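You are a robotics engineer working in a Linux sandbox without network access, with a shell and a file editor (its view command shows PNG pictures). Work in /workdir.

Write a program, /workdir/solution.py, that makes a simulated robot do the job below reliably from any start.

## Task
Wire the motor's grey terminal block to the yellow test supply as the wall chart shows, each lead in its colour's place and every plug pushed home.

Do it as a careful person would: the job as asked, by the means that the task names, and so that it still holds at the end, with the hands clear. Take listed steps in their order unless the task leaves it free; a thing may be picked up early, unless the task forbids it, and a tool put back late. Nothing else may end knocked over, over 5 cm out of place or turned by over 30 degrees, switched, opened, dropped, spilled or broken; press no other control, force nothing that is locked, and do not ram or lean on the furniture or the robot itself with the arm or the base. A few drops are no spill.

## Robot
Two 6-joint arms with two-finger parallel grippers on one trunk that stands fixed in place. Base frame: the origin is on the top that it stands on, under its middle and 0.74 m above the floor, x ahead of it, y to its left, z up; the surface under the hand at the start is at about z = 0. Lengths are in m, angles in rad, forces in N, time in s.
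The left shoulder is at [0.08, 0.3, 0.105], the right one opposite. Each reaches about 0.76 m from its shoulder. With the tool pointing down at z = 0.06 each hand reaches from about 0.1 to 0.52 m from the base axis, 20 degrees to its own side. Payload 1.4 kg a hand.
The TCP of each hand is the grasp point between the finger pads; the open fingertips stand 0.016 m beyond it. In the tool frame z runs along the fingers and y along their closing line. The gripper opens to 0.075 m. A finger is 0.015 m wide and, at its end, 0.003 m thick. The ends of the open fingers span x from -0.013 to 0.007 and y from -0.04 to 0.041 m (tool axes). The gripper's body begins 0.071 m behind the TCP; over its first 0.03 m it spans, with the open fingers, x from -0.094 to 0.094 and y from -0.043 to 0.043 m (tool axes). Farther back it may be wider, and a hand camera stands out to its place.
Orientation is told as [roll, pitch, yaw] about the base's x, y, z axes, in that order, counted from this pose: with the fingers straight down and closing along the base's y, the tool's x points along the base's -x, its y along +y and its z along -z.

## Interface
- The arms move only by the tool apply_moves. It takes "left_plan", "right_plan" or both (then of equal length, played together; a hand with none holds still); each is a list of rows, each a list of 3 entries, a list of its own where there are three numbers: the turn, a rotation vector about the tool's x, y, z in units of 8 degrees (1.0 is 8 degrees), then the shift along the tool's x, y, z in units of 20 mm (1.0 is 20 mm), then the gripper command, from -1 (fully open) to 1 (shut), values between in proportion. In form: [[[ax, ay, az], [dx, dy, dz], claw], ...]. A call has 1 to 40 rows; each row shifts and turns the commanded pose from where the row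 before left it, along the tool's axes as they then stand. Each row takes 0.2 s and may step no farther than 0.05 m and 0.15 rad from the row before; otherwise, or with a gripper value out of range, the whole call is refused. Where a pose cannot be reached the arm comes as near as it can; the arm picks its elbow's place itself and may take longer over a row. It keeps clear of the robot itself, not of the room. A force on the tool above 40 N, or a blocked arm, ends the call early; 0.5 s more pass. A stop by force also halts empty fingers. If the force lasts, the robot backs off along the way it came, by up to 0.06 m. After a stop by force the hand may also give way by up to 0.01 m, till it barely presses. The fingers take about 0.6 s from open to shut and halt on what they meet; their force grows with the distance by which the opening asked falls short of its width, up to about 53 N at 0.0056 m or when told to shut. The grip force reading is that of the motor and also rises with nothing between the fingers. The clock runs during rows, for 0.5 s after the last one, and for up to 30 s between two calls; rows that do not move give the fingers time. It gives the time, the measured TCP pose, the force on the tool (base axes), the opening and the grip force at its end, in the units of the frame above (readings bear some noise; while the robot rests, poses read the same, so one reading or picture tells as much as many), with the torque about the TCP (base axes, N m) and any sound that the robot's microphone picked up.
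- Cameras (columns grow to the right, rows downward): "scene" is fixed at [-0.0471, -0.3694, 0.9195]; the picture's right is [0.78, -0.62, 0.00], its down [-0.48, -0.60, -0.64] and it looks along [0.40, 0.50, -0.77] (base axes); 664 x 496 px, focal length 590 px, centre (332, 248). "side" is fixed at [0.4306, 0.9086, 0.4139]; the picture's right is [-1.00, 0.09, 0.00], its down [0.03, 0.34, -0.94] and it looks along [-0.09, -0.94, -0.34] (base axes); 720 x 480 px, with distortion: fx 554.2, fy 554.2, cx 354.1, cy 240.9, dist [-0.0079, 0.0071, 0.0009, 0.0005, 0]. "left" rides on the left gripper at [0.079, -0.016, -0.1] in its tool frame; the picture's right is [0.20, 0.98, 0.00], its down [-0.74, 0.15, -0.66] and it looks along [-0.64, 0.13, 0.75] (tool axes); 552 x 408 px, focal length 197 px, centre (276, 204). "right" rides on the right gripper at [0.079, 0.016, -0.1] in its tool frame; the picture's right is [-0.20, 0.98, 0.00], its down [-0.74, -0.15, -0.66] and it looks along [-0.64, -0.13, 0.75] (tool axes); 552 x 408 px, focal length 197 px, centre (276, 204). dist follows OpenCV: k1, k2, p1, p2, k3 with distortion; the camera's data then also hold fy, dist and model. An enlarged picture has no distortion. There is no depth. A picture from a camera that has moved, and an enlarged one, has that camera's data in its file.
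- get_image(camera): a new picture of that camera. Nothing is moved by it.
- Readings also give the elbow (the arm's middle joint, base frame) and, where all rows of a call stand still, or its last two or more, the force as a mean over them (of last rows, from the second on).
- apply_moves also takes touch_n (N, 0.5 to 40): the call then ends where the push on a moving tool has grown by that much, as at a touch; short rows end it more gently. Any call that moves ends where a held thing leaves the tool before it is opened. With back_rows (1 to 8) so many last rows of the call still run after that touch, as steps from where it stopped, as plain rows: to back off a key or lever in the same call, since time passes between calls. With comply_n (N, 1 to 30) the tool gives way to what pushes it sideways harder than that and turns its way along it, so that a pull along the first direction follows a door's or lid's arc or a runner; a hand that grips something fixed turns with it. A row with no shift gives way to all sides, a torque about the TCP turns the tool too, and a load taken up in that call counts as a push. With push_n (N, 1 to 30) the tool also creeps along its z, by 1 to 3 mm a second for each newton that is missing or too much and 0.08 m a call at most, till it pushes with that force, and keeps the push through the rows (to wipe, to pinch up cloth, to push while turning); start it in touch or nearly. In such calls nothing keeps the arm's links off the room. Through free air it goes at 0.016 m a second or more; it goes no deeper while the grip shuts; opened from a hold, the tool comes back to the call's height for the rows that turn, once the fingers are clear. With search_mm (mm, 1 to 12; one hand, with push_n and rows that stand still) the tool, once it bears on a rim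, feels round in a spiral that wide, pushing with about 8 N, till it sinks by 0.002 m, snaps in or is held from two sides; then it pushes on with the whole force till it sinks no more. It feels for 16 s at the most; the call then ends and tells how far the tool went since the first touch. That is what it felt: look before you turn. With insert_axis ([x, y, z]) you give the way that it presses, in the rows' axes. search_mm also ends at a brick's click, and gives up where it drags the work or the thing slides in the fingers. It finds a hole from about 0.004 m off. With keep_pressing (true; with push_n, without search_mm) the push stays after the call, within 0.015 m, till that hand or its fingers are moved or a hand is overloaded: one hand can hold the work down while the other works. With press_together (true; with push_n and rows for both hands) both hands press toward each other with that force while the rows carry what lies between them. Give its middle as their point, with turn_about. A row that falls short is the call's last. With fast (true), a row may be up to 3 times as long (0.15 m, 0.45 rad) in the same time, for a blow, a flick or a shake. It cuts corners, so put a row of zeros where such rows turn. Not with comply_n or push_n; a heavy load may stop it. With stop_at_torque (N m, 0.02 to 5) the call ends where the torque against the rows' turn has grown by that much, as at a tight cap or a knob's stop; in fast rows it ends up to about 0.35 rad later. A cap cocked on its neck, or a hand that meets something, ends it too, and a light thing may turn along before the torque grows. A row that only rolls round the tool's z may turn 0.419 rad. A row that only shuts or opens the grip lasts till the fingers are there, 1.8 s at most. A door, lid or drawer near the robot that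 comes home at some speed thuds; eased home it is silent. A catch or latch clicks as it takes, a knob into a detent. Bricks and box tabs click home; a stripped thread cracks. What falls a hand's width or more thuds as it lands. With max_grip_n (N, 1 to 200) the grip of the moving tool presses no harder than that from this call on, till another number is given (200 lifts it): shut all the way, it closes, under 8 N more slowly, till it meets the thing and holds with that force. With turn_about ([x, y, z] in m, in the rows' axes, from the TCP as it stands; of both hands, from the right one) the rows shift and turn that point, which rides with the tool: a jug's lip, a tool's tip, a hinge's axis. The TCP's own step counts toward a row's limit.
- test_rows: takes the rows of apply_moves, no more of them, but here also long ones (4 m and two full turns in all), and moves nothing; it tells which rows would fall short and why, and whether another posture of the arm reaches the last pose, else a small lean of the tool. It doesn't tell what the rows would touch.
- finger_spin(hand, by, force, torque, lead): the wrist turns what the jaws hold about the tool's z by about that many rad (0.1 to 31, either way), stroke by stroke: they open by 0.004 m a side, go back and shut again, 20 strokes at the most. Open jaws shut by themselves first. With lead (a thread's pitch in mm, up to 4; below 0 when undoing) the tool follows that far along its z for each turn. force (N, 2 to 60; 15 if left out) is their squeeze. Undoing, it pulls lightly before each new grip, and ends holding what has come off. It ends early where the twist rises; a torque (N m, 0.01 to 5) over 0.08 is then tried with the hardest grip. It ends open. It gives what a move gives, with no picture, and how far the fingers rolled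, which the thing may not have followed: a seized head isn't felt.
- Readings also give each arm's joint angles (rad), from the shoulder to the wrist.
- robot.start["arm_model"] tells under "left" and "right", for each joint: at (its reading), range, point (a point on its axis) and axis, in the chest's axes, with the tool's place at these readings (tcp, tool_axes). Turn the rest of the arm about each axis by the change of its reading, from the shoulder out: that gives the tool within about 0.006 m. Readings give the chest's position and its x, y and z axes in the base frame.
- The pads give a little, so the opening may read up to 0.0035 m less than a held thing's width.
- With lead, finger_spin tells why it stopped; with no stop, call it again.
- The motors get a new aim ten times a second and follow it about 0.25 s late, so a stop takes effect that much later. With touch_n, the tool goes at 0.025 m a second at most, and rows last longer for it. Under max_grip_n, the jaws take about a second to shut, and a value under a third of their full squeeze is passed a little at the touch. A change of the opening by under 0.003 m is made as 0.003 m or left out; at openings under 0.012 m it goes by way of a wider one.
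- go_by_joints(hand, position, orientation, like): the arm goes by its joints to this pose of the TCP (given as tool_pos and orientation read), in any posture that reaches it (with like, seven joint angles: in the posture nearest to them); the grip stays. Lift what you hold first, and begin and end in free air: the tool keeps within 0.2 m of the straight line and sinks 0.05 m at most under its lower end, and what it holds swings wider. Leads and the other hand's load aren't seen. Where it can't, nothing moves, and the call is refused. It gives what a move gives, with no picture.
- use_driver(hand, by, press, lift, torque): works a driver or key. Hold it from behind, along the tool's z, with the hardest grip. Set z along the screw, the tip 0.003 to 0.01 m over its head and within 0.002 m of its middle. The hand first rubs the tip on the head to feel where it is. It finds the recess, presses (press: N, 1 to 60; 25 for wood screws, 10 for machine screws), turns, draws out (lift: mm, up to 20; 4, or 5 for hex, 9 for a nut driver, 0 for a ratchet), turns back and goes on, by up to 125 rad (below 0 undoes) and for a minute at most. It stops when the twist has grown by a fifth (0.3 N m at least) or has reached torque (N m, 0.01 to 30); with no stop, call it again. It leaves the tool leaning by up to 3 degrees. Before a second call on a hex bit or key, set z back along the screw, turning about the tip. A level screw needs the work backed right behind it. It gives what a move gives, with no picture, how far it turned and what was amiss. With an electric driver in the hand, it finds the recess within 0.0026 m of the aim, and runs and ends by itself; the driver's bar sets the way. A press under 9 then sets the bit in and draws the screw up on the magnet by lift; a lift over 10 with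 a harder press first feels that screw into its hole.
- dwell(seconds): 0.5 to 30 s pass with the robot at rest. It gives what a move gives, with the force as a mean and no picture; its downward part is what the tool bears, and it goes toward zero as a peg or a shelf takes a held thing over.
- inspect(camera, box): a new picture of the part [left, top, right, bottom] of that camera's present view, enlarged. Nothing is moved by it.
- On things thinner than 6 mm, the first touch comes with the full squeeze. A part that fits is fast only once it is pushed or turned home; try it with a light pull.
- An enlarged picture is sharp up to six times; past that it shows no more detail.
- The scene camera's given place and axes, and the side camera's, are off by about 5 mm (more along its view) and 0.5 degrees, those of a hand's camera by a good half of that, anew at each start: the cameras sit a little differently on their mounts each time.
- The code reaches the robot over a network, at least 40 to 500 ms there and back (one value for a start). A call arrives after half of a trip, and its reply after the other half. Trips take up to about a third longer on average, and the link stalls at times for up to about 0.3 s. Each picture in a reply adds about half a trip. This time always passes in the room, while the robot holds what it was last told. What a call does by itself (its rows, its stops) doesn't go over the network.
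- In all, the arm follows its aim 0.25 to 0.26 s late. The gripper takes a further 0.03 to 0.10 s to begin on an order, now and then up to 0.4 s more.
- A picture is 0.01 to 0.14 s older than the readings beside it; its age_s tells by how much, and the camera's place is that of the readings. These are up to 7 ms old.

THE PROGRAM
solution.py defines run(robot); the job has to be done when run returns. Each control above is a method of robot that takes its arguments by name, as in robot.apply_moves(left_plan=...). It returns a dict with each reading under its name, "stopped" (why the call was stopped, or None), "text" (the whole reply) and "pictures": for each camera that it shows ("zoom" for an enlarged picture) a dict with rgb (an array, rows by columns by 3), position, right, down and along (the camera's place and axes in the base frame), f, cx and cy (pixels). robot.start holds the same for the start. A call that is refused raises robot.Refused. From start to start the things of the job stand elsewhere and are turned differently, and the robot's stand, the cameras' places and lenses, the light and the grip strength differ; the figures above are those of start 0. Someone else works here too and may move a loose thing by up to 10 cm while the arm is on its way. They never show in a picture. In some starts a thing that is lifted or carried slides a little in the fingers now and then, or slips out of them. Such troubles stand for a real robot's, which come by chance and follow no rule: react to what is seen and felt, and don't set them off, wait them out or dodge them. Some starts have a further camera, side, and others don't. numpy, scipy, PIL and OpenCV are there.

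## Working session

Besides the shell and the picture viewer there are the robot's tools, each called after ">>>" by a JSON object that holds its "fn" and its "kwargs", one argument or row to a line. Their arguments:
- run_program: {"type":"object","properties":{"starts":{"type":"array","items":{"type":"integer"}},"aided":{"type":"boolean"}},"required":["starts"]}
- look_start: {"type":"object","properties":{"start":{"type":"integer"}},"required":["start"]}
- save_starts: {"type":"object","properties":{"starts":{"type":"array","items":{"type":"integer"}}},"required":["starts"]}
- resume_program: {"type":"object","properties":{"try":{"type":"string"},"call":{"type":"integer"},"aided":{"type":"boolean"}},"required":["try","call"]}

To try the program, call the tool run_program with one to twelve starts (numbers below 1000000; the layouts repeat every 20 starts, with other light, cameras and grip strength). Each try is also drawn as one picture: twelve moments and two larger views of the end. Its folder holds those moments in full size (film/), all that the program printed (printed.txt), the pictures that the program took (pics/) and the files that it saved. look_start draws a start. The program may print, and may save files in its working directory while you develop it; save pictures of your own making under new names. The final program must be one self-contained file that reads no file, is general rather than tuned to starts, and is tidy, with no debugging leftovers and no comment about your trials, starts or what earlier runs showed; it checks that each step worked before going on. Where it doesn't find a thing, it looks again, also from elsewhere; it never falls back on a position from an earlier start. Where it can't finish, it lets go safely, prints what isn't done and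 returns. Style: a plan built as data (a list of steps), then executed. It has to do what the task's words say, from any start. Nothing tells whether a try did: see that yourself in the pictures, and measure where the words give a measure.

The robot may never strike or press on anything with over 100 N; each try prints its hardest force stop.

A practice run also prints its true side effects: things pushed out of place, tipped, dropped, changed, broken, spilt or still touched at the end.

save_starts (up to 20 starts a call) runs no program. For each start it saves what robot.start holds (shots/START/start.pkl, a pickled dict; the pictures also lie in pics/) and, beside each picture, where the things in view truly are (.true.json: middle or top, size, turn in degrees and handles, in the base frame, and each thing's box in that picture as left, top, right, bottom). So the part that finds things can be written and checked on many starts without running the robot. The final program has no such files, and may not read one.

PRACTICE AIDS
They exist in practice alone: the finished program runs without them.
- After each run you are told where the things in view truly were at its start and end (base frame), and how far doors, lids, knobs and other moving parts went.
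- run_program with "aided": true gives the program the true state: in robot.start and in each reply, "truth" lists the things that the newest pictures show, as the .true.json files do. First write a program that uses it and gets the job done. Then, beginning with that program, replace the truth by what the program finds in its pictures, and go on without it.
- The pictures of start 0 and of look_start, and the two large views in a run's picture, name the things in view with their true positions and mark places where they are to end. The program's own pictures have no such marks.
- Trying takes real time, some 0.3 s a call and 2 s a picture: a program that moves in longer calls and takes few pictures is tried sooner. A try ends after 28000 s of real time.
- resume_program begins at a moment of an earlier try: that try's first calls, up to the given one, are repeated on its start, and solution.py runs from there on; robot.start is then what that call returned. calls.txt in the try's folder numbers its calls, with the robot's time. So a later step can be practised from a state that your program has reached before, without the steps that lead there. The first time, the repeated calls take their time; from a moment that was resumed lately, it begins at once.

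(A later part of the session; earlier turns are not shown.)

```bash
cd /workdir; ls; cat res_cfg.py; cat runs/032_start58/dev.txt | tail -30; ls runs/032_start58 runs/032_start58/pics
```

```text
__pycache__
an1.py
an2.py
an3.py
bias.py
calls.py
cmdq.py
cov.pkl
cov.py
cov2.py
ds.py
e1.py
e2.py
e3.py
e4.py
e5.py
e6.py
ease.py
ed.py
fh.py
fits.py
g.sh
harness.py
held.pkl
heldfit.pkl
heldset.py
land.py
last.py
lib.py
mk.sh
mock.py
mont.py
nog.py
obs0.pkl
obs1.pkl
obs3.pkl
old_prog.py
pecks.pkl
pecks.py
pics
pinch.py
pk2.py
pk3.py
prog.py
pushes.py
pv.py
reach.py
res_cfg.py
rp.py
runs
shots
solution.py
src
src_020
src_021
src_022
src_024
src_031
stand.pkl
stand.py
stand022.pkl
start0
summ.py
t1.py
t10.py
t11.py
t12.py
t13.py
t14.py
t15.py
t16.py
t17.py
t18.py
t2.py
t20.py
t21.py
t22.py
t23.py
t24.py
t25.py
t26.py
t3.py
t4.py
t5.py
t6.py
t7.py
t8.py
t9.py
tb.py
tb0.py
tcal.py
tgr.py
th.py
th2.py
th3.py
tilts.py
tpi.py
tpi2.py
ts.py
v
import os
RUN='031_'+os.getcwd().split('_')[-1]
def snap(w,pt,half=0.06,cam='scene'):
    r=w.arm.robot
    if cam not in r.start['pictures']: return
    v=View(r.start['pictures'][cam]); c=v.project(pt); h=max(half*v.scale(pt),42); 
    H,W=(496,664) if cam=='scene' else (480,720)
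    hx=h*W/H; c=np.clip(c,[hx,h],[W-hx,H-h])
    r.inspect(camera=cam,box=[int(c[0]-hx),int(c[1]-h),int(c[0]+hx),int(c[1]+h)]); r.say('SNAP',r.pics-1)
def dev(w):
    arm=w.arm
    def shot():
        w.camera.take((170,110,390,272)); snap(w,arm.place_of(PAD)-0.03*UP,0.08); snap(w,arm.place_of(PAD)-0.03*UP,0.08,'side')
    shot()
    arm.grip(OPEN); shot()
    w.rise(0.17); shot()
    arm.robot.say(arm.grip(0,10)); shot()
[4 t352 p2] SNAP 1
[5 t352 p3] SNAP 2
[8 t354 p5] SNAP 4
[9 t354 p6] SNAP 5
[12 t357 p8] SNAP 7
[13 t357 p9] SNAP 8
[14 t364 p9] 0.0006
[16 t364 p11] SNAP 10
[17 t364 p12] SNAP 11
[17 t364 p12] END {'dwell': 1.9578981399536133, 'go_by_joints': 1.512108564376831, 'inspect': 13.556239604949951, 'apply_moves': 9.652541637420654} 26.732104301452637 0.71681155
runs/032_start58:
calls.pkl
calls.txt
dev.txt
film
film.png
fits.pkl
pics
printed.txt
solution.py

runs/032_start58/pics:
268_zoom.json
268_zoom.png
269_zoom.json
269_zoom.png
270_zoom.json
270_zoom.png
272_zoom.json
272_zoom.png
273_zoom.json
273_zoom.png
274_zoom.json
274_zoom.png
276_zoom.json
276_zoom.png
277_zoom.json
277_zoom.png
278_zoom.json
278_zoom.png
280_zoom.json
280_zoom.png
281_zoom.json
281_zoom.png
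282_zoom.json
282_zoom.png
```

```bash
cd /workdir; cat src/a_head.py src/b_arm.py
```

```text
"""Wire the motor's terminal block to the test supply as the wall chart shows.

One arm does the work. It calibrates itself on the sockets, then takes the plugs one by one:
it picks a plug up by its rear end, turns it upright in the fingers by leaning its pin on the
side of a wooden rack, guides the pin into its socket by eye and pushes it home.
"""
from collections import Counter, defaultdict, namedtuple
from contextlib import suppress
from copy import copy
from itertools import product

import cv2
import numpy as np
from scipy.optimize import least_squares
from scipy.sparse.csgraph import dijkstra
from scipy.spatial import cKDTree, distance_matrix
from scipy.spatial.transform import Rotation

# The parts' dimensions (m).
SOCKET_PITCH, DISC_RADIUS, RING_HEIGHT = 0.042, 0.008, 0.0008
SUPPLY_TOP, BLOCK_TOP = 0.055, 0.040
RACK_TOP, RACK_LENGTH, RACK_WIDTH, RACK_PITCH, RACK_HOLE = 0.024, 0.15, 0.025, 0.038, 0.0023
BODY_RADIUS, BODY_LENGTH, PIN_RADIUS, PIN_LENGTH, TIP_RADIUS = 0.00645, 0.031, 0.002, 0.018, 0.0013
BOSS_FROM_REAR, BOSS_REACH, BOSS_RADIUS, REAR_RADIUS, REAR_HOLE = 0.020, 0.0155, 0.003, 0.006, 0.0022
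CORD_LENGTH = 0.42

SOCKETS = ('L', 'N', 'E', 'F1', 'F2', 'B1', 'B2', 'FR')
UP = np.array([0.0, 0.0, 1.0])


class Trouble(Exception):
    """A step did not work out."""


class Snag(Trouble):
    """Something holds the hand back."""


# ---------------------------------------------------------------------------- geometry

def unit(v):
    return v / np.linalg.norm(v, axis=-1, keepdims=True)


def dot(a, b):
    return np.sum(a * b, axis=-1)


def apply(matrix, vector):
    return np.einsum('...ij,...j->...i', matrix, np.asarray(vector, float))


def stack(*parts):
    return np.stack(np.broadcast_arrays(*parts), axis=-1)


def level(angle):
    """The horizontal unit vector with this heading."""
    return stack(np.cos(angle), np.sin(angle), 0.0)


def heading(v):
    return np.arctan2(v[..., 1], v[..., 0])


def turn(axis, angle):
    """Rotation matrices about the x (0), y (1) or z (2) axis."""
    matrix = np.zeros(np.shape(angle) + (3, 3))
    i, j = (axis + 1) % 3, (axis + 2) % 3
    matrix[..., axis, axis] = 1
    matrix[..., i, i] = matrix[..., j, j] = np.cos(angle)
    matrix[..., j, i] = np.sin(angle)
    matrix[..., i, j] = -np.sin(angle)
    return matrix


def from_vector(vector):
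    return Rotation.from_rotvec(vector).as_matrix()


def to_vector(matrix):
    return Rotation.from_matrix(matrix).as_rotvec()


def grid(*values):
    """All combinations of the values, as one flat array for each."""
    return [axis.ravel() for axis in np.meshgrid(*values, indexing='ij')]


def from_segment(points, start, end):
    """The distances of a set of points from a line segment."""
    points, way = points - start[..., None, :], (end - start)[..., None, :]
    return np.linalg.norm(points - np.clip(dot(points, way) / dot(way, way), 0, 1)[..., None] * way, axis=-1)


def search(score, starts, spread, rounds=9, size=300):
    """The best parameters and their score: the best starts are varied at random, ever less."""
    random, tried = np.random.default_rng(0), np.asarray(starts, float)
    for shrink in np.geomspace(1, 0.04, rounds):
        best = tried[np.argsort(-score(tried))[:10]]
        changes = shrink * np.asarray(spread) * random.normal(size=(size, len(spread)))
        tried = np.vstack([best, best[random.integers(len(best), size=size)] + changes])
    scores = score(tried)
    return tried[np.argmax(scores)], scores.max()


# ---------------------------------------------------------------------------- the arm

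HANG = np.diag([-1.0, 1.0, -1.0])
SHOULDER, UPPER_ARM = np.array([0.02, 0, 0.105]), np.array([0, 0, 0.264])
FOREARM, WRIST_LINK = np.array([0.245, 0, 0.06]), np.array([0, 0, -0.074])
WRIST_TO_TCP = np.array([0.044, 0, 0.1663])
LOWEST = np.array([-2.58, -1.536, 0.035, -1.536, -1.536, -2.059])
HIGHEST = np.array([2.58, 2.059, 3.054, 1.536, 1.536, 2.059])
STIFFNESS = np.array([80.0, 80, 80, 10, 10, 10])
FRICTION = np.array([5, 13, 9, 10, 9, 7]) / 1000
SHAKE = np.outer([1.8, -1.6, 1.3, -1.1, 0.9, -0.7, 0.4, 0], FRICTION * [1, 1, -1, 1, -1, 1])
USUAL_ERRORS = np.r_[np.zeros(6), 0.02, 0, 0.03, 0.01]
OPEN = 0.075
FINGER = np.array([  # along a finger from its end: z, the lowest and the highest x, and the thickness
    (0.016, -0.005, 0.007, 0.003), (0.004, -0.017, 0.007, 0.005), (-0.008, -0.029, 0.008, 0.007),
    (-0.022, -0.043, 0.009, 0.011), (-0.036, -0.06, 0.011, 0.016), (-0.046, -0.096, 0.012, 0.018)])
PALM = np.vstack([stack(*grid(np.linspace(-0.096, 0.012, 5), np.linspace(-0.045, 0.045, 5), -0.062)),
                  stack(*grid((0.05, 0.094), (-0.03, 0, 0.03), -0.09))])
BULK = np.array([  # balls that the robot keeps off its own body: x, y, z in the tool frame, and the radius
    (0, 0.02, 0.004, 0.008), (0, -0.02, 0.004, 0.008), (-0.067, 0.043, -0.065, 0.03), (-0.067, -0.043, -0.065, 0.03),
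    (-0.004, 0.053, -0.056, 0.014), (-0.004, -0.053, -0.056, 0.014), (-0.056, 0, -0.159, 0.042),
    (0.084, -0.02, -0.107, 0.018)])
TRUNK = ((np.array([0.025, 0, 0]), np.array([-0.127, 0, 0.4]), 0.033),  # its pole and foot: two ends and a radius
         (np.array([-0.019, 0, 0]), np.array([-0.019, 0, 0.029]), 0.072))


def finger_profile(z):
    return [np.interp(-z, -FINGER[:, 0], column) for column in FINGER.T[1:]]


def fingers_meet(points, opening, spare):
    """Which of the points, in the tool frame, lie between or in the fingers."""
    x, y, z = np.moveaxis(points, -1, 0)
    low, high, thickness = finger_profile(z)
    return (x > low - spare) & (x < high + spare) & (np.abs(y) < opening / 2 + thickness + spare) & (z < 0.016 + spare)


class Arm:
    """One arm. Joints and poses are true ones; the calibration links them to the readings."""

    def __init__(self, robot, hand):
        self.robot, self.hand = robot, hand
        self.side = 1 if hand == 'left' else -1
        self.base = np.array([0.06, 0.3 * self.side, 0])
        self.errors, self.bias = USUAL_ERRORS, np.zeros(6)
        self.reply = robot.start
        self.aim = None
        self.opening = OPEN
        self.heard = Counter()

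    def links(self, q):
        """The elbow, the wrist's two joints and the tool's axes."""
        plane = turn(2, q[..., 0])
        elbow = self.base + apply(plane, SHOULDER + apply(turn(1, q[..., 1]), UPPER_ARM))
        knuckle = elbow + apply(plane @ turn(1, q[..., 1] + q[..., 2] - np.pi / 2), FOREARM)
        bent = plane @ turn(1, q[..., 1:4].sum(-1) - np.pi)
        axes = bent @ turn(0, q[..., 4]) @ turn(2, q[..., 5]) @ HANG
        return elbow, knuckle, knuckle + apply(bent, WRIST_LINK), axes

    def forward(self, q):
        wrist, axes = self.links(q)[2:]
        return wrist + apply(axes, WRIST_TO_TCP), axes

    def inverse(self, place, axes):
        """The joints for a pose; the elbow is straight where it is out of reach."""
        wrist = place - apply(axes, WRIST_TO_TCP) - self.base
        yaw = heading(wrist)
        local = turn(2, -yaw) @ axes @ HANG
        pitch = np.arctan2(local[..., 0, 2], local[..., 2, 2])
        out = np.hypot(wrist[..., 0], wrist[..., 1]) - WRIST_LINK[2] * np.sin(pitch) - SHOULDER[0]
        high = wrist[..., 2] - WRIST_LINK[2] * np.cos(pitch) - SHOULDER[2]
        upper, fore, span = UPPER_ARM[2], np.linalg.norm(FOREARM), np.hypot(out, high)
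        cosines = np.array([(upper ** 2 + span ** 2 - fore ** 2) / (2 * upper * span),
                            (span ** 2 - upper ** 2 - fore ** 2) / (2 * upper * fore)]).clip(-1, 1)
        shoulder = np.arctan2(out, high) - np.arccos(cosines[0])
        elbow = np.arctan2(FOREARM[2], FOREARM[0]) + np.arccos(cosines[1])
        return stack(yaw, shoulder, elbow, pitch + np.pi - shoulder - elbow,
                     np.arcsin(np.clip(-local[..., 1, 2], -1, 1)),
                     np.arctan2(local[..., 1, 0], local[..., 1, 1]))

    def error(self, q, errors=None):
        """True minus read joints: an offset for each, and a sag under the arm's weight."""
        errors = self.errors if errors is None else errors
        elbow, knuckle, wrist, axes = self.links(q)
        out, palm = level(q[..., 0]), wrist + 0.07 * axes[..., 2]
        levers = stack(0.0, dot(elbow + knuckle - 2 * self.base, out) / 2, dot(knuckle - elbow, out),
                       dot(palm - knuckle, out), dot(wrist - palm, np.cross(UP, out)), 0.0)
        return errors[:6] + levers * np.r_[0, errors[6:], 0]

    def margin(self, q):
        """How far the joints are from their ends, from a straight elbow and from a touch of the body (rad)."""
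        read = q - self.error(q)
        elbow, _, wrist, axes = self.links(read)
        shoulder = self.base + apply(turn(2, read[..., 0]), SHOULDER)
        balls = wrist[..., None, :] + (WRIST_TO_TCP + BULK[:, :3] * [1, self.side, 1]) @ np.swapaxes(axes, -1, -2)
        gap = np.min([(from_segment(balls, start, end) - radius - BULK[:, 3]).min(-1) for start, end, radius in (
            (self.base, shoulder, 0.047), (shoulder, elbow, 0.041), *TRUNK)], 0)
        ends = np.minimum(read - LOWEST, HIGHEST - read).min(-1)
        return np.min([ends, read[..., 2] - 0.5, 10 * (gap - 0.004)], 0)

    def jacobian(self, q, point):
        place, axes = self.forward(q + np.vstack([np.zeros(6), 1e-5 * np.eye(6)]))
        moved = place + apply(axes, point)
        return (moved[1:] - moved[0]).T / 1e-5

    def outline(self, q, opening):
        """Points on the hand's surface, in the base frame."""
        z, share, side = grid((0.016, 0.01, 0.004, -0.002, -0.008, -0.022, -0.036, -0.046), (0, 0.5, 1), (-1, 1))
        low, high, thickness = finger_profile(z)
        points = np.vstack([stack(low + share * (high - low), side * (opening / 2 + thickness), z), PALM])
        place, axes = self.forward(q)
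        return place[..., None, :] + points @ np.swapaxes(axes, -1, -2)

    def reading(self, name):
        return self.reply[f'{self.hand}_{name}']

    def read_pose(self):
        axes = Rotation.from_euler('xyz', self.reading('orientation')).as_matrix() @ HANG
        return np.array(self.reading('tool_pos')), axes

    def joints(self):
        read = self.inverse(*self.read_pose())
        return read + self.error(read)

    def pose(self):
        return self.forward(self.joints())

    def command(self, q):
        """The pose to ask for so that the joints truly come to q."""
        return self.forward(q - self.error(q - self.error(q)) - self.bias)

    def jump(self, q):
        """Go to q by the joints; the commanded pose is known afresh from there."""
        place, axes = self.command(q)
        angles = Rotation.from_matrix(axes @ HANG).as_euler('xyz')
        self.reply = self.robot.go_by_joints(
            hand=self.hand, position=place.tolist(), orientation=angles.tolist())
        self.aim = q

    def rows(self, path):
        places, axes = self.command(np.vstack([self.aim, *path]))
        back = np.swapaxes(axes[:-1], -1, -2)
        turns = to_vector(back @ axes[1:]) / np.radians(8)
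        shifts = apply(back, np.diff(places, axis=0)) / 0.02
        claw = float(1 - 2 * self.opening / OPEN)
        return [[a.tolist(), b.tolist(), claw] for a, b in zip(turns, shifts)]

    def play(self, path, **options):
        """Run through these joints, one row each, listening for plugs that go in or come out."""
        for first in range(0, len(path), 40):
            part = path[first:first + 40]
            self.reply = self.robot.apply_moves(**{f'{self.hand}_plan': self.rows(part)}, **options)
            self.aim = part[-1]
            self.heard.update(sound for sound in ('snap', 'pop') if sound in self.reply['text'])
            if self.reply['stopped'] or 'out of reach' in self.reply['text']:
                reason = self.reply['stopped'] or 'out of reach'
                self.aim = self.joints()
                with suppress(self.robot.Refused):
                    self.jump(self.aim)
                raise Trouble(f'the arm stopped: {reason}')

    def through(self, *goals, step=0.04, start=None):
        """A path through the goals, straight in the joints, with rows of at most step."""
        path, last = [], self.aim if start is None else start
        for goal in goals:
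            places, axes = self.forward(np.linspace(last, goal, 17))
            shift = np.linalg.norm(np.diff(places, axis=0), axis=1).max()
            spin = np.linalg.norm(to_vector(np.swapaxes(axes[:-1], 1, 2) @ axes[1:]), axis=1).max()
            count = int(16 * max(shift / step, spin / 0.14)) + 1
            path += list(np.linspace(last, goal, count + 1)[1:])
            last = goal
        return path

    def shifted(self, q, shift):
        """The joints with the tool shifted; it leans outward as far as the wrist needs."""
        place, axes = self.forward(q)
        leans = np.array([0] + [sign * angle for angle in np.arange(0.05, 0.8, 0.05) for sign in (-1, 1)])
        plane = turn(2, q[0])
        options = self.inverse(place + shift, plane @ turn(1, leans) @ plane.T @ axes)
        usable = np.flatnonzero(self.margin(options) > 0.02)
        if not usable.size:
            raise Trouble('the way is out of reach')
        return options[usable[0]]

    def line(self, q, shift, step=0.02):
        """A straight path that begins at q."""
        count = int(np.linalg.norm(shift) / 0.02) + 1
        goals = [self.shifted(q, shift * (k + 1) / count) for k in range(count)]
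        return [q] + self.through(*goals, step=step, start=q)

    def settle(self, q):
        """Go to q with a fading shake, which frees the joints of their friction and shows their bias."""
        for _ in range(2):
            self.play(self.through(q + SHAKE[0], step=0.02) + list(q + SHAKE[1:]))
            change = np.clip(self.joints() - q + self.bias, -0.03, 0.03) - self.bias
            self.bias, self.aim = self.bias + change, q + change
            if np.all(np.abs(change) < 0.7 * FRICTION):
                break

    def glide(self, path, load=0.0):
        """Run through a path, leading each joint by its friction and by this load (N m)."""
        steps = np.diff([2 * path[0] - path[1], *path], axis=0)
        lead = FRICTION * np.tanh(8 * steps / (np.abs(steps).max(1, keepdims=True) + 1e-9))
        self.play(self.through(*(path + lead + load / STIFFNESS)))

    def place_of(self, point):
        place, axes = self.pose()
        return place + axes @ point

    def relax(self):
        """Ask for the joints as they are, so that the arm pushes on nothing."""
        self.play(self.through(self.joints()))

    def trim(self, point, goal, way=None, within=0.0005):
        """Bend the wrist until a point of the tool would come to the goal by going on this way.

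        Without a way, it is the one that the shoulder alone gives. Tells whether it had to.
        """
        for count in range(7):
            q = self.joints()
            rates = self.jacobian(q, point)
            rates = stack(rates[:, 3], rates[:, 4], rates[:, 1] if way is None else way)
            bend = np.linalg.solve(rates, goal - self.place_of(point))[:2]
            wanted = np.abs(bend) * np.linalg.norm(rates[:, :2], axis=0) > within
            if not wanted.any() or np.abs(bend).max() > 0.15:
                break
            lead = np.sign(bend) * np.maximum(np.sign(bend) * (self.aim - q)[3:5], 0.6 * FRICTION[3:5])
            q[3:5] += wanted * (bend + lead)
            self.play([q])
        self.relax()
        return count > 0

    def nod(self, point, height, tries=3):
        """Bring a point of the tool to this height by the shoulder alone."""
        for _ in range(tries):
            q, miss = self.joints(), height - self.place_of(point)[2]
            if abs(miss) < 0.002:
                break
            change = miss / self.jacobian(q, point)[2, 1]
            goal = self.aim.copy()
            goal[1] = q[1] + change + np.sign(change) * max(np.sign(change) * (self.aim - q)[1], FRICTION[1])
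            self.play(self.through(goal, step=0.005) + [goal])

    def grip(self, opening, force=200):
        self.opening = opening
        self.play([self.aim] * 2, max_grip_n=force)
        return self.reading('grip_width')
```

```bash
cd /workdir; cat src/f_job.py
```

```text
# ---------------------------------------------------------------------------- looking around

SURVEY_BOXES = ((38, 0, 276, 176), (276, 0, 514, 176))


class Worker:
    """An arm with its camera: moves clear of things, looks, and calibrates itself."""

    def __init__(self, robot, hand):
        self.arm = Arm(robot, hand)
        self.camera = Camera(self.arm)
        self.bench = Bench(self.arm)
        self.sightings = []
        self.tips = self.white = self.tour = None
        self.colour, self.load = None, np.zeros((0, 3))
        self.leads, self.guesses = {}, {}
        self.arm.reply = robot.dwell(seconds=0.5)
        self.arm.jump(self.arm.joints())

    def room(self, q, opening=None, layer=0.04):
        """The distance of the hand and its load from the solids and from a layer of loose things."""
        place, axes = self.arm.forward(q)
        points = np.concatenate([self.arm.outline(q, self.arm.opening if opening is None else opening),
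                                 place[..., None, :] + self.load @ np.swapaxes(axes, -1, -2)], -2)
        return np.minimum(self.bench.clearance(points), points[..., 2].min(-1) - layer)

    def travel(self, goal):
        """Go to the goal through free air: arching over what is in the way, swinging round early or late."""
        arm, start, best = self.arm, self.arm.aim, None
        wanted = min(0.03, self.room(start) - 0.002, self.room(goal) - 0.002)
        least = min(0.04, arm.margin(start), arm.margin(goal))
        share, arch = np.linspace(0, 1, 5)[:, None], np.array([0, 1, 1, 1, 0])[:, None]
        detours = product((0, 0.08, 0.16, 0.3, -0.1), (0, 0.15, 0.3, 0.5), (0, 0.5, -0.5))
        for rise, outward, early in sorted(detours, key=np.linalg.norm):
            shares = np.clip(share + early * (1 - np.abs(2 * share - 1)) * [1, -1, -1, -1, -1, -1], 0, 1)
            knots = start + shares * (goal - start) - arch * [0, rise, outward, 0, 0, 0]
            way = np.linspace(knots[:-1], knots[1:], 16, endpoint=False)
            lack = max(wanted - self.room(way[::4]).min(), 0) + max(least - arm.margin(way).min(), 0) / 3
            if best is None or lack < best[0] - 1e-4:
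                best = lack, knots
            if lack < 1e-4:
                break
        if best[0] > 0.02:
            raise Trouble('there is no free way')
        arm.play(arm.through(*best[1][1:], step=0.02 if self.colour else 0.04) + [goal])
        if np.linalg.norm(arm.pose()[0] - arm.forward(goal)[0]) > 0.04:
            raise Snag('the hand is held back')

    def viewpoints(self, target, distance, rows=(80, 120)):
        """Joints from which the target shows in the free part of the picture, and the lines of sight."""
        roll, pitch, swing, row = grid(np.radians(np.arange(-90, 91, 22.5)), np.radians(np.arange(-60, 31, 10)),
                                       np.radians([-20, 0, 20]), rows)
        offset, turned = self.camera.mount()
        slopes = self.camera.whole.slopes(stack(WIDTH / 2, row))
        sight = unit(stack(slopes[:, 0], slopes[:, 1], 1.0)) @ turned.T
        axes = turn(2, heading(target - self.arm.base)) @ turn(1, pitch) @ turn(0, swing) @ turn(2, roll) @ HANG
        q = self.arm.inverse(target - apply(axes, offset + distance * sight), axes)
        sights = apply(axes, sight)
        usable = (self.arm.margin(q) > 0.08) & (sights[:, 2] < -0.65)
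        usable[usable] = self.room(q[usable]) > 0.02
        return q[usable], sights[usable]

    def approach(self, q, shift, stop=0.0):
        """Travel to q shifted by so much, and come in straight until stop is left of the way."""
        near = self.arm.shifted(q, unit(shift) * stop)
        path = self.arm.line(near, shift - unit(shift) * stop)
        self.travel(path[-1])
        self.arm.glide(path[::-1])

    def look_at(self, target, distance, sight=-UP, square=0.0, unlike=()):
        """Bring the camera to see the target, as nearly along this line of sight as it can.

        With square, the picture's width is kept across the bench; unlike are lines of sight to keep
        away from. Returns the line of sight, or None if it did not get there.
        """
        around = target + np.vstack([0.015 * level(np.arange(6) * np.pi / 3), 0 * UP]) + 0.002 * UP
        for stretch in (1, 1.25, 1.5, 2):
            q, sights = self.viewpoints(target, distance * stretch)
            if not len(q):
                continue
            eyes, axes = self.camera.pose(q)
            hidden = self.bench.hides(eyes[:, None], around).mean(-1)
            cost = (np.linalg.norm(sights - sight, axis=1) + 0.15 * np.linalg.norm(q - self.arm.aim, axis=1)
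                    + square * np.abs(axes[:, 0, 0]) + 4 * hidden)
            for other in unlike:
                cost += 3 * np.maximum(0.6 - np.linalg.norm(sights - other, axis=1), 0)
            for best in np.argsort(cost)[:9:4]:
                with suppress(Trouble):
                    self.travel(q[best])
                    return sights[best]
        return None

    def look_around(self, target, half_height, count=3):
        """Enlarged views of the target from different sides."""
        self.arm.grip(0)
        views, sights = [], []
        for angle in heading(target - self.arm.base) + np.arange(count) * 2 * np.pi / count:
            sight = self.look_at(target, 0.2, unit(0.4 * level(angle) - UP), unlike=sights)
            if sight is not None:
                sights.append(sight)
                views.append(self.camera.zoom(target, half_height))
        return views

    def find_row(self, row, guesses):
        """Look at the guessed places until the whole row of sockets is seen."""
        for guess in guesses:
            for aside in (0, 0.4, -0.4):
                if self.look_at(np.r_[guess[:2], row.top], 0.22, unit(np.array([0.5, aside, -1])), square=2) is None:
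                    break
                view = self.camera.take((96, 0, 456, 266))
                points = dark_spots(view, row.top, row.radius)
                around = points[:, None] + 0.012 * level(np.arange(12) * np.pi / 6)
                _, green, blue = np.moveaxis(sample(blur(view.rgb, 1), view.project(around)), -1, 0)
                yellow = np.sum(blue < 0.6 * green, axis=1) >= 3
                points = points[yellow == (row is self.bench.supply)]
                gaps = np.linalg.norm(points[:, None] - points, axis=2)
                points = points[(np.abs(gaps - row.pitch) < 0.25 * row.pitch).any(1)]
                if not len(points):
                    continue
                points, guess = points[np.argsort(-points[:, 1])], points.mean(0)
                steps = np.diff(points, axis=0)
                if len(points) == row.count and np.abs(steps - steps.mean(0)).max() < 0.2 * row.pitch:
                    row.pose = np.r_[guess, heading(steps.mean(0))]
                    return self.sight_rows(view, whole=True)
        raise Trouble('the sockets are not found')

    def find_sockets(self):
        """Find the supply's sockets where the scene camera shows yellow or else in a sweep, then the block's."""
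        arm, supply = self.arm, self.bench.supply
        scene = View(arm.robot.get_image(camera='scene')['pictures']['scene'])
        self.find_row(supply, yellow_things(scene) + [arm.base + 0.35 * level(angle) for angle in (0, 0.7, -0.7)])
        self.find_row(self.bench.block, [supply.pose[:3] + step * level(supply.pose[3]) for step in (0.245, 0.2, 0.3)])

    def sight_rows(self, view, whole=False):
        """Note the sockets and holes that show where they are known, or with whole, the rows that show in full."""
        view = self.camera.placed(view)
        for row in self.bench.rows():
            spots = dark_spots(view, row.top, row.radius)
            for shift in spots - row.pose[:3] if whole else [0 * UP]:
                pairs = np.argwhere(distance_matrix(row.points() + shift, spots) < 0.3 * row.pitch)
                if not whole or len(pairs) == row.count and np.linalg.norm(shift) < 1.5 * row.pitch:
                    self.sightings += [(row, place, view.read, view.slopes(view.project(spots[k]))) for place, k in pairs]

    def adjust(self):
        """Fit the joints' errors, the camera's mount and the rows to all sightings."""
        arm, camera, rows = self.arm, self.camera, self.bench.rows()
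        owners, places, reads, slopes = zip(*self.sightings)
        firsts = np.cumsum([0] + [row.count for row in rows])
        index = [firsts[rows.index(row)] + place for row, place in zip(owners, places)]
        reads, slopes = np.array(reads), np.array(slopes)
        spread = np.r_[0.002, [0.05] * 5, [0.01] * 4, [0.003] * 3, [0.006] * 3]
        usual = np.r_[USUAL_ERRORS, np.zeros(6)]
        before = np.array([row.pose for row in rows])
        before[:, 2] = [row.top for row in rows]

        def misses(x):
            poses = x[16:].reshape(-1, 4)
            points = np.vstack([row.points(pose) for row, pose in zip(rows, poses)])[index]
            place, axes = camera.pose(reads + arm.error(reads, x[:10]), x[10:16])
            local = np.einsum('ni,nij->nj', points - place, axes)
            parts = [(local[:, :2] - slopes * local[:, 2:]) / 0.0006, (x[:16] - usual) / spread,
                     (poses - before) / [0.05, 0.05, 0.0004, 0.3]]
            if self.tips is not None:
                offset, turned = camera.mount(x[10:16])
                local = (FINGERTIPS - offset) @ turned
                parts.append((local[:, :2] - self.tips * local[:, 2:]) / 0.0003)
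            return np.concatenate([part.ravel() for part in parts])

        guess = np.r_[arm.errors, camera.errors, before.ravel()]
        x = least_squares(misses, guess, loss='soft_l1', f_scale=2, x_scale=0.01).x
        asked = arm.aim - arm.error(arm.aim - arm.error(arm.aim))
        arm.errors, camera.errors = x[:10], x[10:16]
        arm.aim = asked + arm.error(asked)
        for row, pose in zip(rows, x[16:].reshape(-1, 4)):
            row.pose = pose
        return 0.0006 * np.median(np.abs(misses(x)[:slopes.size]))

    def calibrate(self):
        """See the sockets from many postures, and the fingertips with them."""
        targets = [self.bench.socket(name) for name in ('N', 'F2', 'B2')]
        options = np.vstack([self.viewpoints(target, distance, rows=(100,))[0]
                             for target in targets for distance in (0.18, 0.25)])
        chosen = [self.arm.aim]
        for _ in range(12):
            gaps = np.linalg.norm((options[:, None] - np.array(chosen)) * [2, 1, 1, 1, 1, 0.5], axis=2)
            chosen.append(options[np.argmax(gaps.min(1))])
        views, left = [], chosen[1:]
        while left:
            with suppress(Trouble):
                self.travel(left.pop(np.argmin([np.abs(q - self.arm.aim).max() for q in left])))
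                views.append(self.camera.take(WIDE_BOX))
                self.sight_rows(views[-1], whole=True)
                self.adjust()
        self.tips = fingertips(views)
        for _ in range(2):
            self.adjust()
            self.sightings = []
            for view in views:
                self.sight_rows(view)
            if len({sighting[:2] for sighting in self.sightings}) < len(SOCKETS):
                raise Trouble('not all sockets are seen')
        if self.adjust() > 0.0015:
            raise Trouble('the pictures of the sockets do not agree')
        self.white = self.bench.white([self.camera.placed(view) for view in views])

    def survey_poses(self, ground):
        """A few postures from which all these points on the bench are seen well."""
        arm = self.arm
        yaw, out, high, pitch, roll = grid(arm.side * np.radians(np.arange(-90, 136, 15)), np.arange(0.1, 0.5, 0.08),
                                           (0.14, 0.2), np.radians([-45, -25, 0, 20]), np.radians([-80, 0, 80]))
        q = arm.inverse(arm.base + out[:, None] * level(yaw) + np.outer(high, UP),
                        turn(2, yaw) @ turn(1, pitch) @ turn(2, roll) @ HANG)
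        q = q[arm.margin(q) > 0.08]
        q = q[self.room(q, 0) > 0.035]
        place, axes = self.camera.pose(q)
        way = ground - place[:, None]
        local = way @ axes
        pixels = self.camera.whole.centre + self.camera.whole.focal * local[..., :2] / np.maximum(local[..., 2:], 1e-3)
        seen = (np.abs(pixels - [276, 88]) < [225, 78]).all(-1) & (local[..., 2] > 0)
        seen &= ~self.bench.hides(place[:, None], ground)
        quality = seen * np.clip((-unit(way)[..., 2] - 0.5) / 0.25, 0, 1) * np.clip((0.45 - local[..., 2]) / 0.12, 0, 1)
        poses, covered = [], np.zeros(len(ground))
        while True:
            gains = np.maximum(quality - covered, 0).sum(1)
            if gains.max() < 0.015 * len(ground):
                return sorted(poses, key=lambda joints: joints[0])
            poses.append(q[np.argmax(gains)])
            covered = np.maximum(covered, quality[np.argmax(gains)])

    def survey(self):
        """Look over the bench; note where the leads lie and, the likeliest first, where plugs may."""
        bench = self.bench
        if self.tour is None:
            ground = bench.middle() + stack(*grid(np.arange(-0.22, 0.22, 0.025), np.arange(-0.38, 0.36, 0.025)), 0.005)
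            self.tour = self.survey_poses(ground[bench.space(ground) > 0.01])
        if abs(self.tour[-1][0] - self.arm.aim[0]) < abs(self.tour[0][0] - self.arm.aim[0]):
            self.tour.reverse()
        self.arm.jump(self.arm.aim)
        self.arm.grip(0)
        views = []
        for q in self.tour:
            with suppress(Trouble):
                self.travel(q)
                views += [self.camera.take(box) for box in SURVEY_BOXES]
        paints = [paint(view, self.white, view.focal / 0.27) for view in views]
        for colour in COLOURS:
            lead, fits = [], []
            for view, masks in zip(views, paints):
                rows, columns = np.nonzero(blur(masks[colour], 1.5)[::4, ::4] > 0.75)
                points = view.at_height(4.0 * stack(columns, rows), 0.004)
                lead.append(points[self.seen_well(view, points)])
                points = lumps(view, masks[colour], 0.008, 0.0038, 0.011)
                fits += [fit_plug([view], [masks[colour]], point) for point in points[self.seen_well(view, points)]]
            self.leads[colour] = np.unique(np.round(np.vstack(lead) / 0.004), axis=0) * 0.004
            self.guesses[colour] = []
            for plug, quality, sure in sorted(fits, key=lambda fit: -fit[1] - 0.05 * min(fit[2], 2)):
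                if quality > 0.55 and all(np.linalg.norm((plug.middle - other)[:2]) > 0.018
                                          for other in self.guesses[colour]):
                    self.guesses[colour].append(plug.middle)
        return views, paints

    def seen_well(self, view, points):
        steep = unit(view.place - points)[:, 2] > 0.5
        return steep & self.bench.on_bench(points) & self.bench.shows(view, points)

    def find_racks(self):
        """Find the wooden racks in a survey, and take their holes into the calibration."""
        views, paints = self.survey()
        bench, masks = self.bench, [blur(masks['wood'], 2) for masks in paints]
        points = [lumps(view, mask, RACK_TOP, 0.008, 0.025) for view, mask in zip(views, masks)]
        points = np.vstack([some[self.seen_well(view, some)] for view, some in zip(views, points)])
        fits = []
        while len(points):
            fits.append(fit_rack(views, masks, points[0]))
            pose = fits[-1][0]
            points = points[1:][Solid(pose, pose[3], RACK_LENGTH, RACK_WIDTH, RACK_TOP).distance(points[1:]) > 0.02]
        for pose, quality in sorted(fits, key=lambda fit: -fit[1]):
            if quality > 0.68 and all(np.linalg.norm(pose[:2] - rack.pose[:2]) > 0.1 for rack in bench.racks):
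                bench.racks.append(Row(4, RACK_PITCH, RACK_TOP, RACK_HOLE))
                bench.racks[-1].pose = pose
        for rack in bench.racks:
            for view in self.look_around(rack.pose[:3], 0.075, count=4):
                self.sight_rows(view)
        self.adjust()
        for rack in bench.racks:
            rack.proven = len({place for row, place, *_ in self.sightings if row is rack}) > 1
        if not any(rack.proven for rack in bench.racks):
            raise Trouble('no rack is found')

    def withdraw(self):
        self.travel(rest_pose(self.arm, 0))


def yellow_things(view):
    """Roughly where the view shows yellow things on the bench, the largest first."""
    hue, saturation, value = cv2.split(cv2.cvtColor(cv2.GaussianBlur(view.rgb, (0, 0), 1), cv2.COLOR_RGB2HSV))
    yellow = np.uint8((hue >= 17) & (hue <= 35) & (saturation > 150) & (value > 60))
    _, _, stats, middles = cv2.connectedComponentsWithStats(cv2.morphologyEx(yellow, cv2.MORPH_OPEN, np.ones((5, 5))))
    points = view.at_height(middles[1:][np.argsort(-stats[1:, cv2.CC_STAT_AREA])], 0.7 * SUPPLY_TOP)
    return [point for point in points if 0.2 < point[0] < 0.6 and abs(point[1]) < 0.8]


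def rest_pose(arm, yaw):
    """The joints with the hand drawn back and up, turned so far to its own side."""
    yaw *= arm.side
    return arm.inverse(arm.base + 0.22 * level(yaw) + 0.2 * UP, turn(2, yaw) @ turn(1, -0.4) @ HANG)
```

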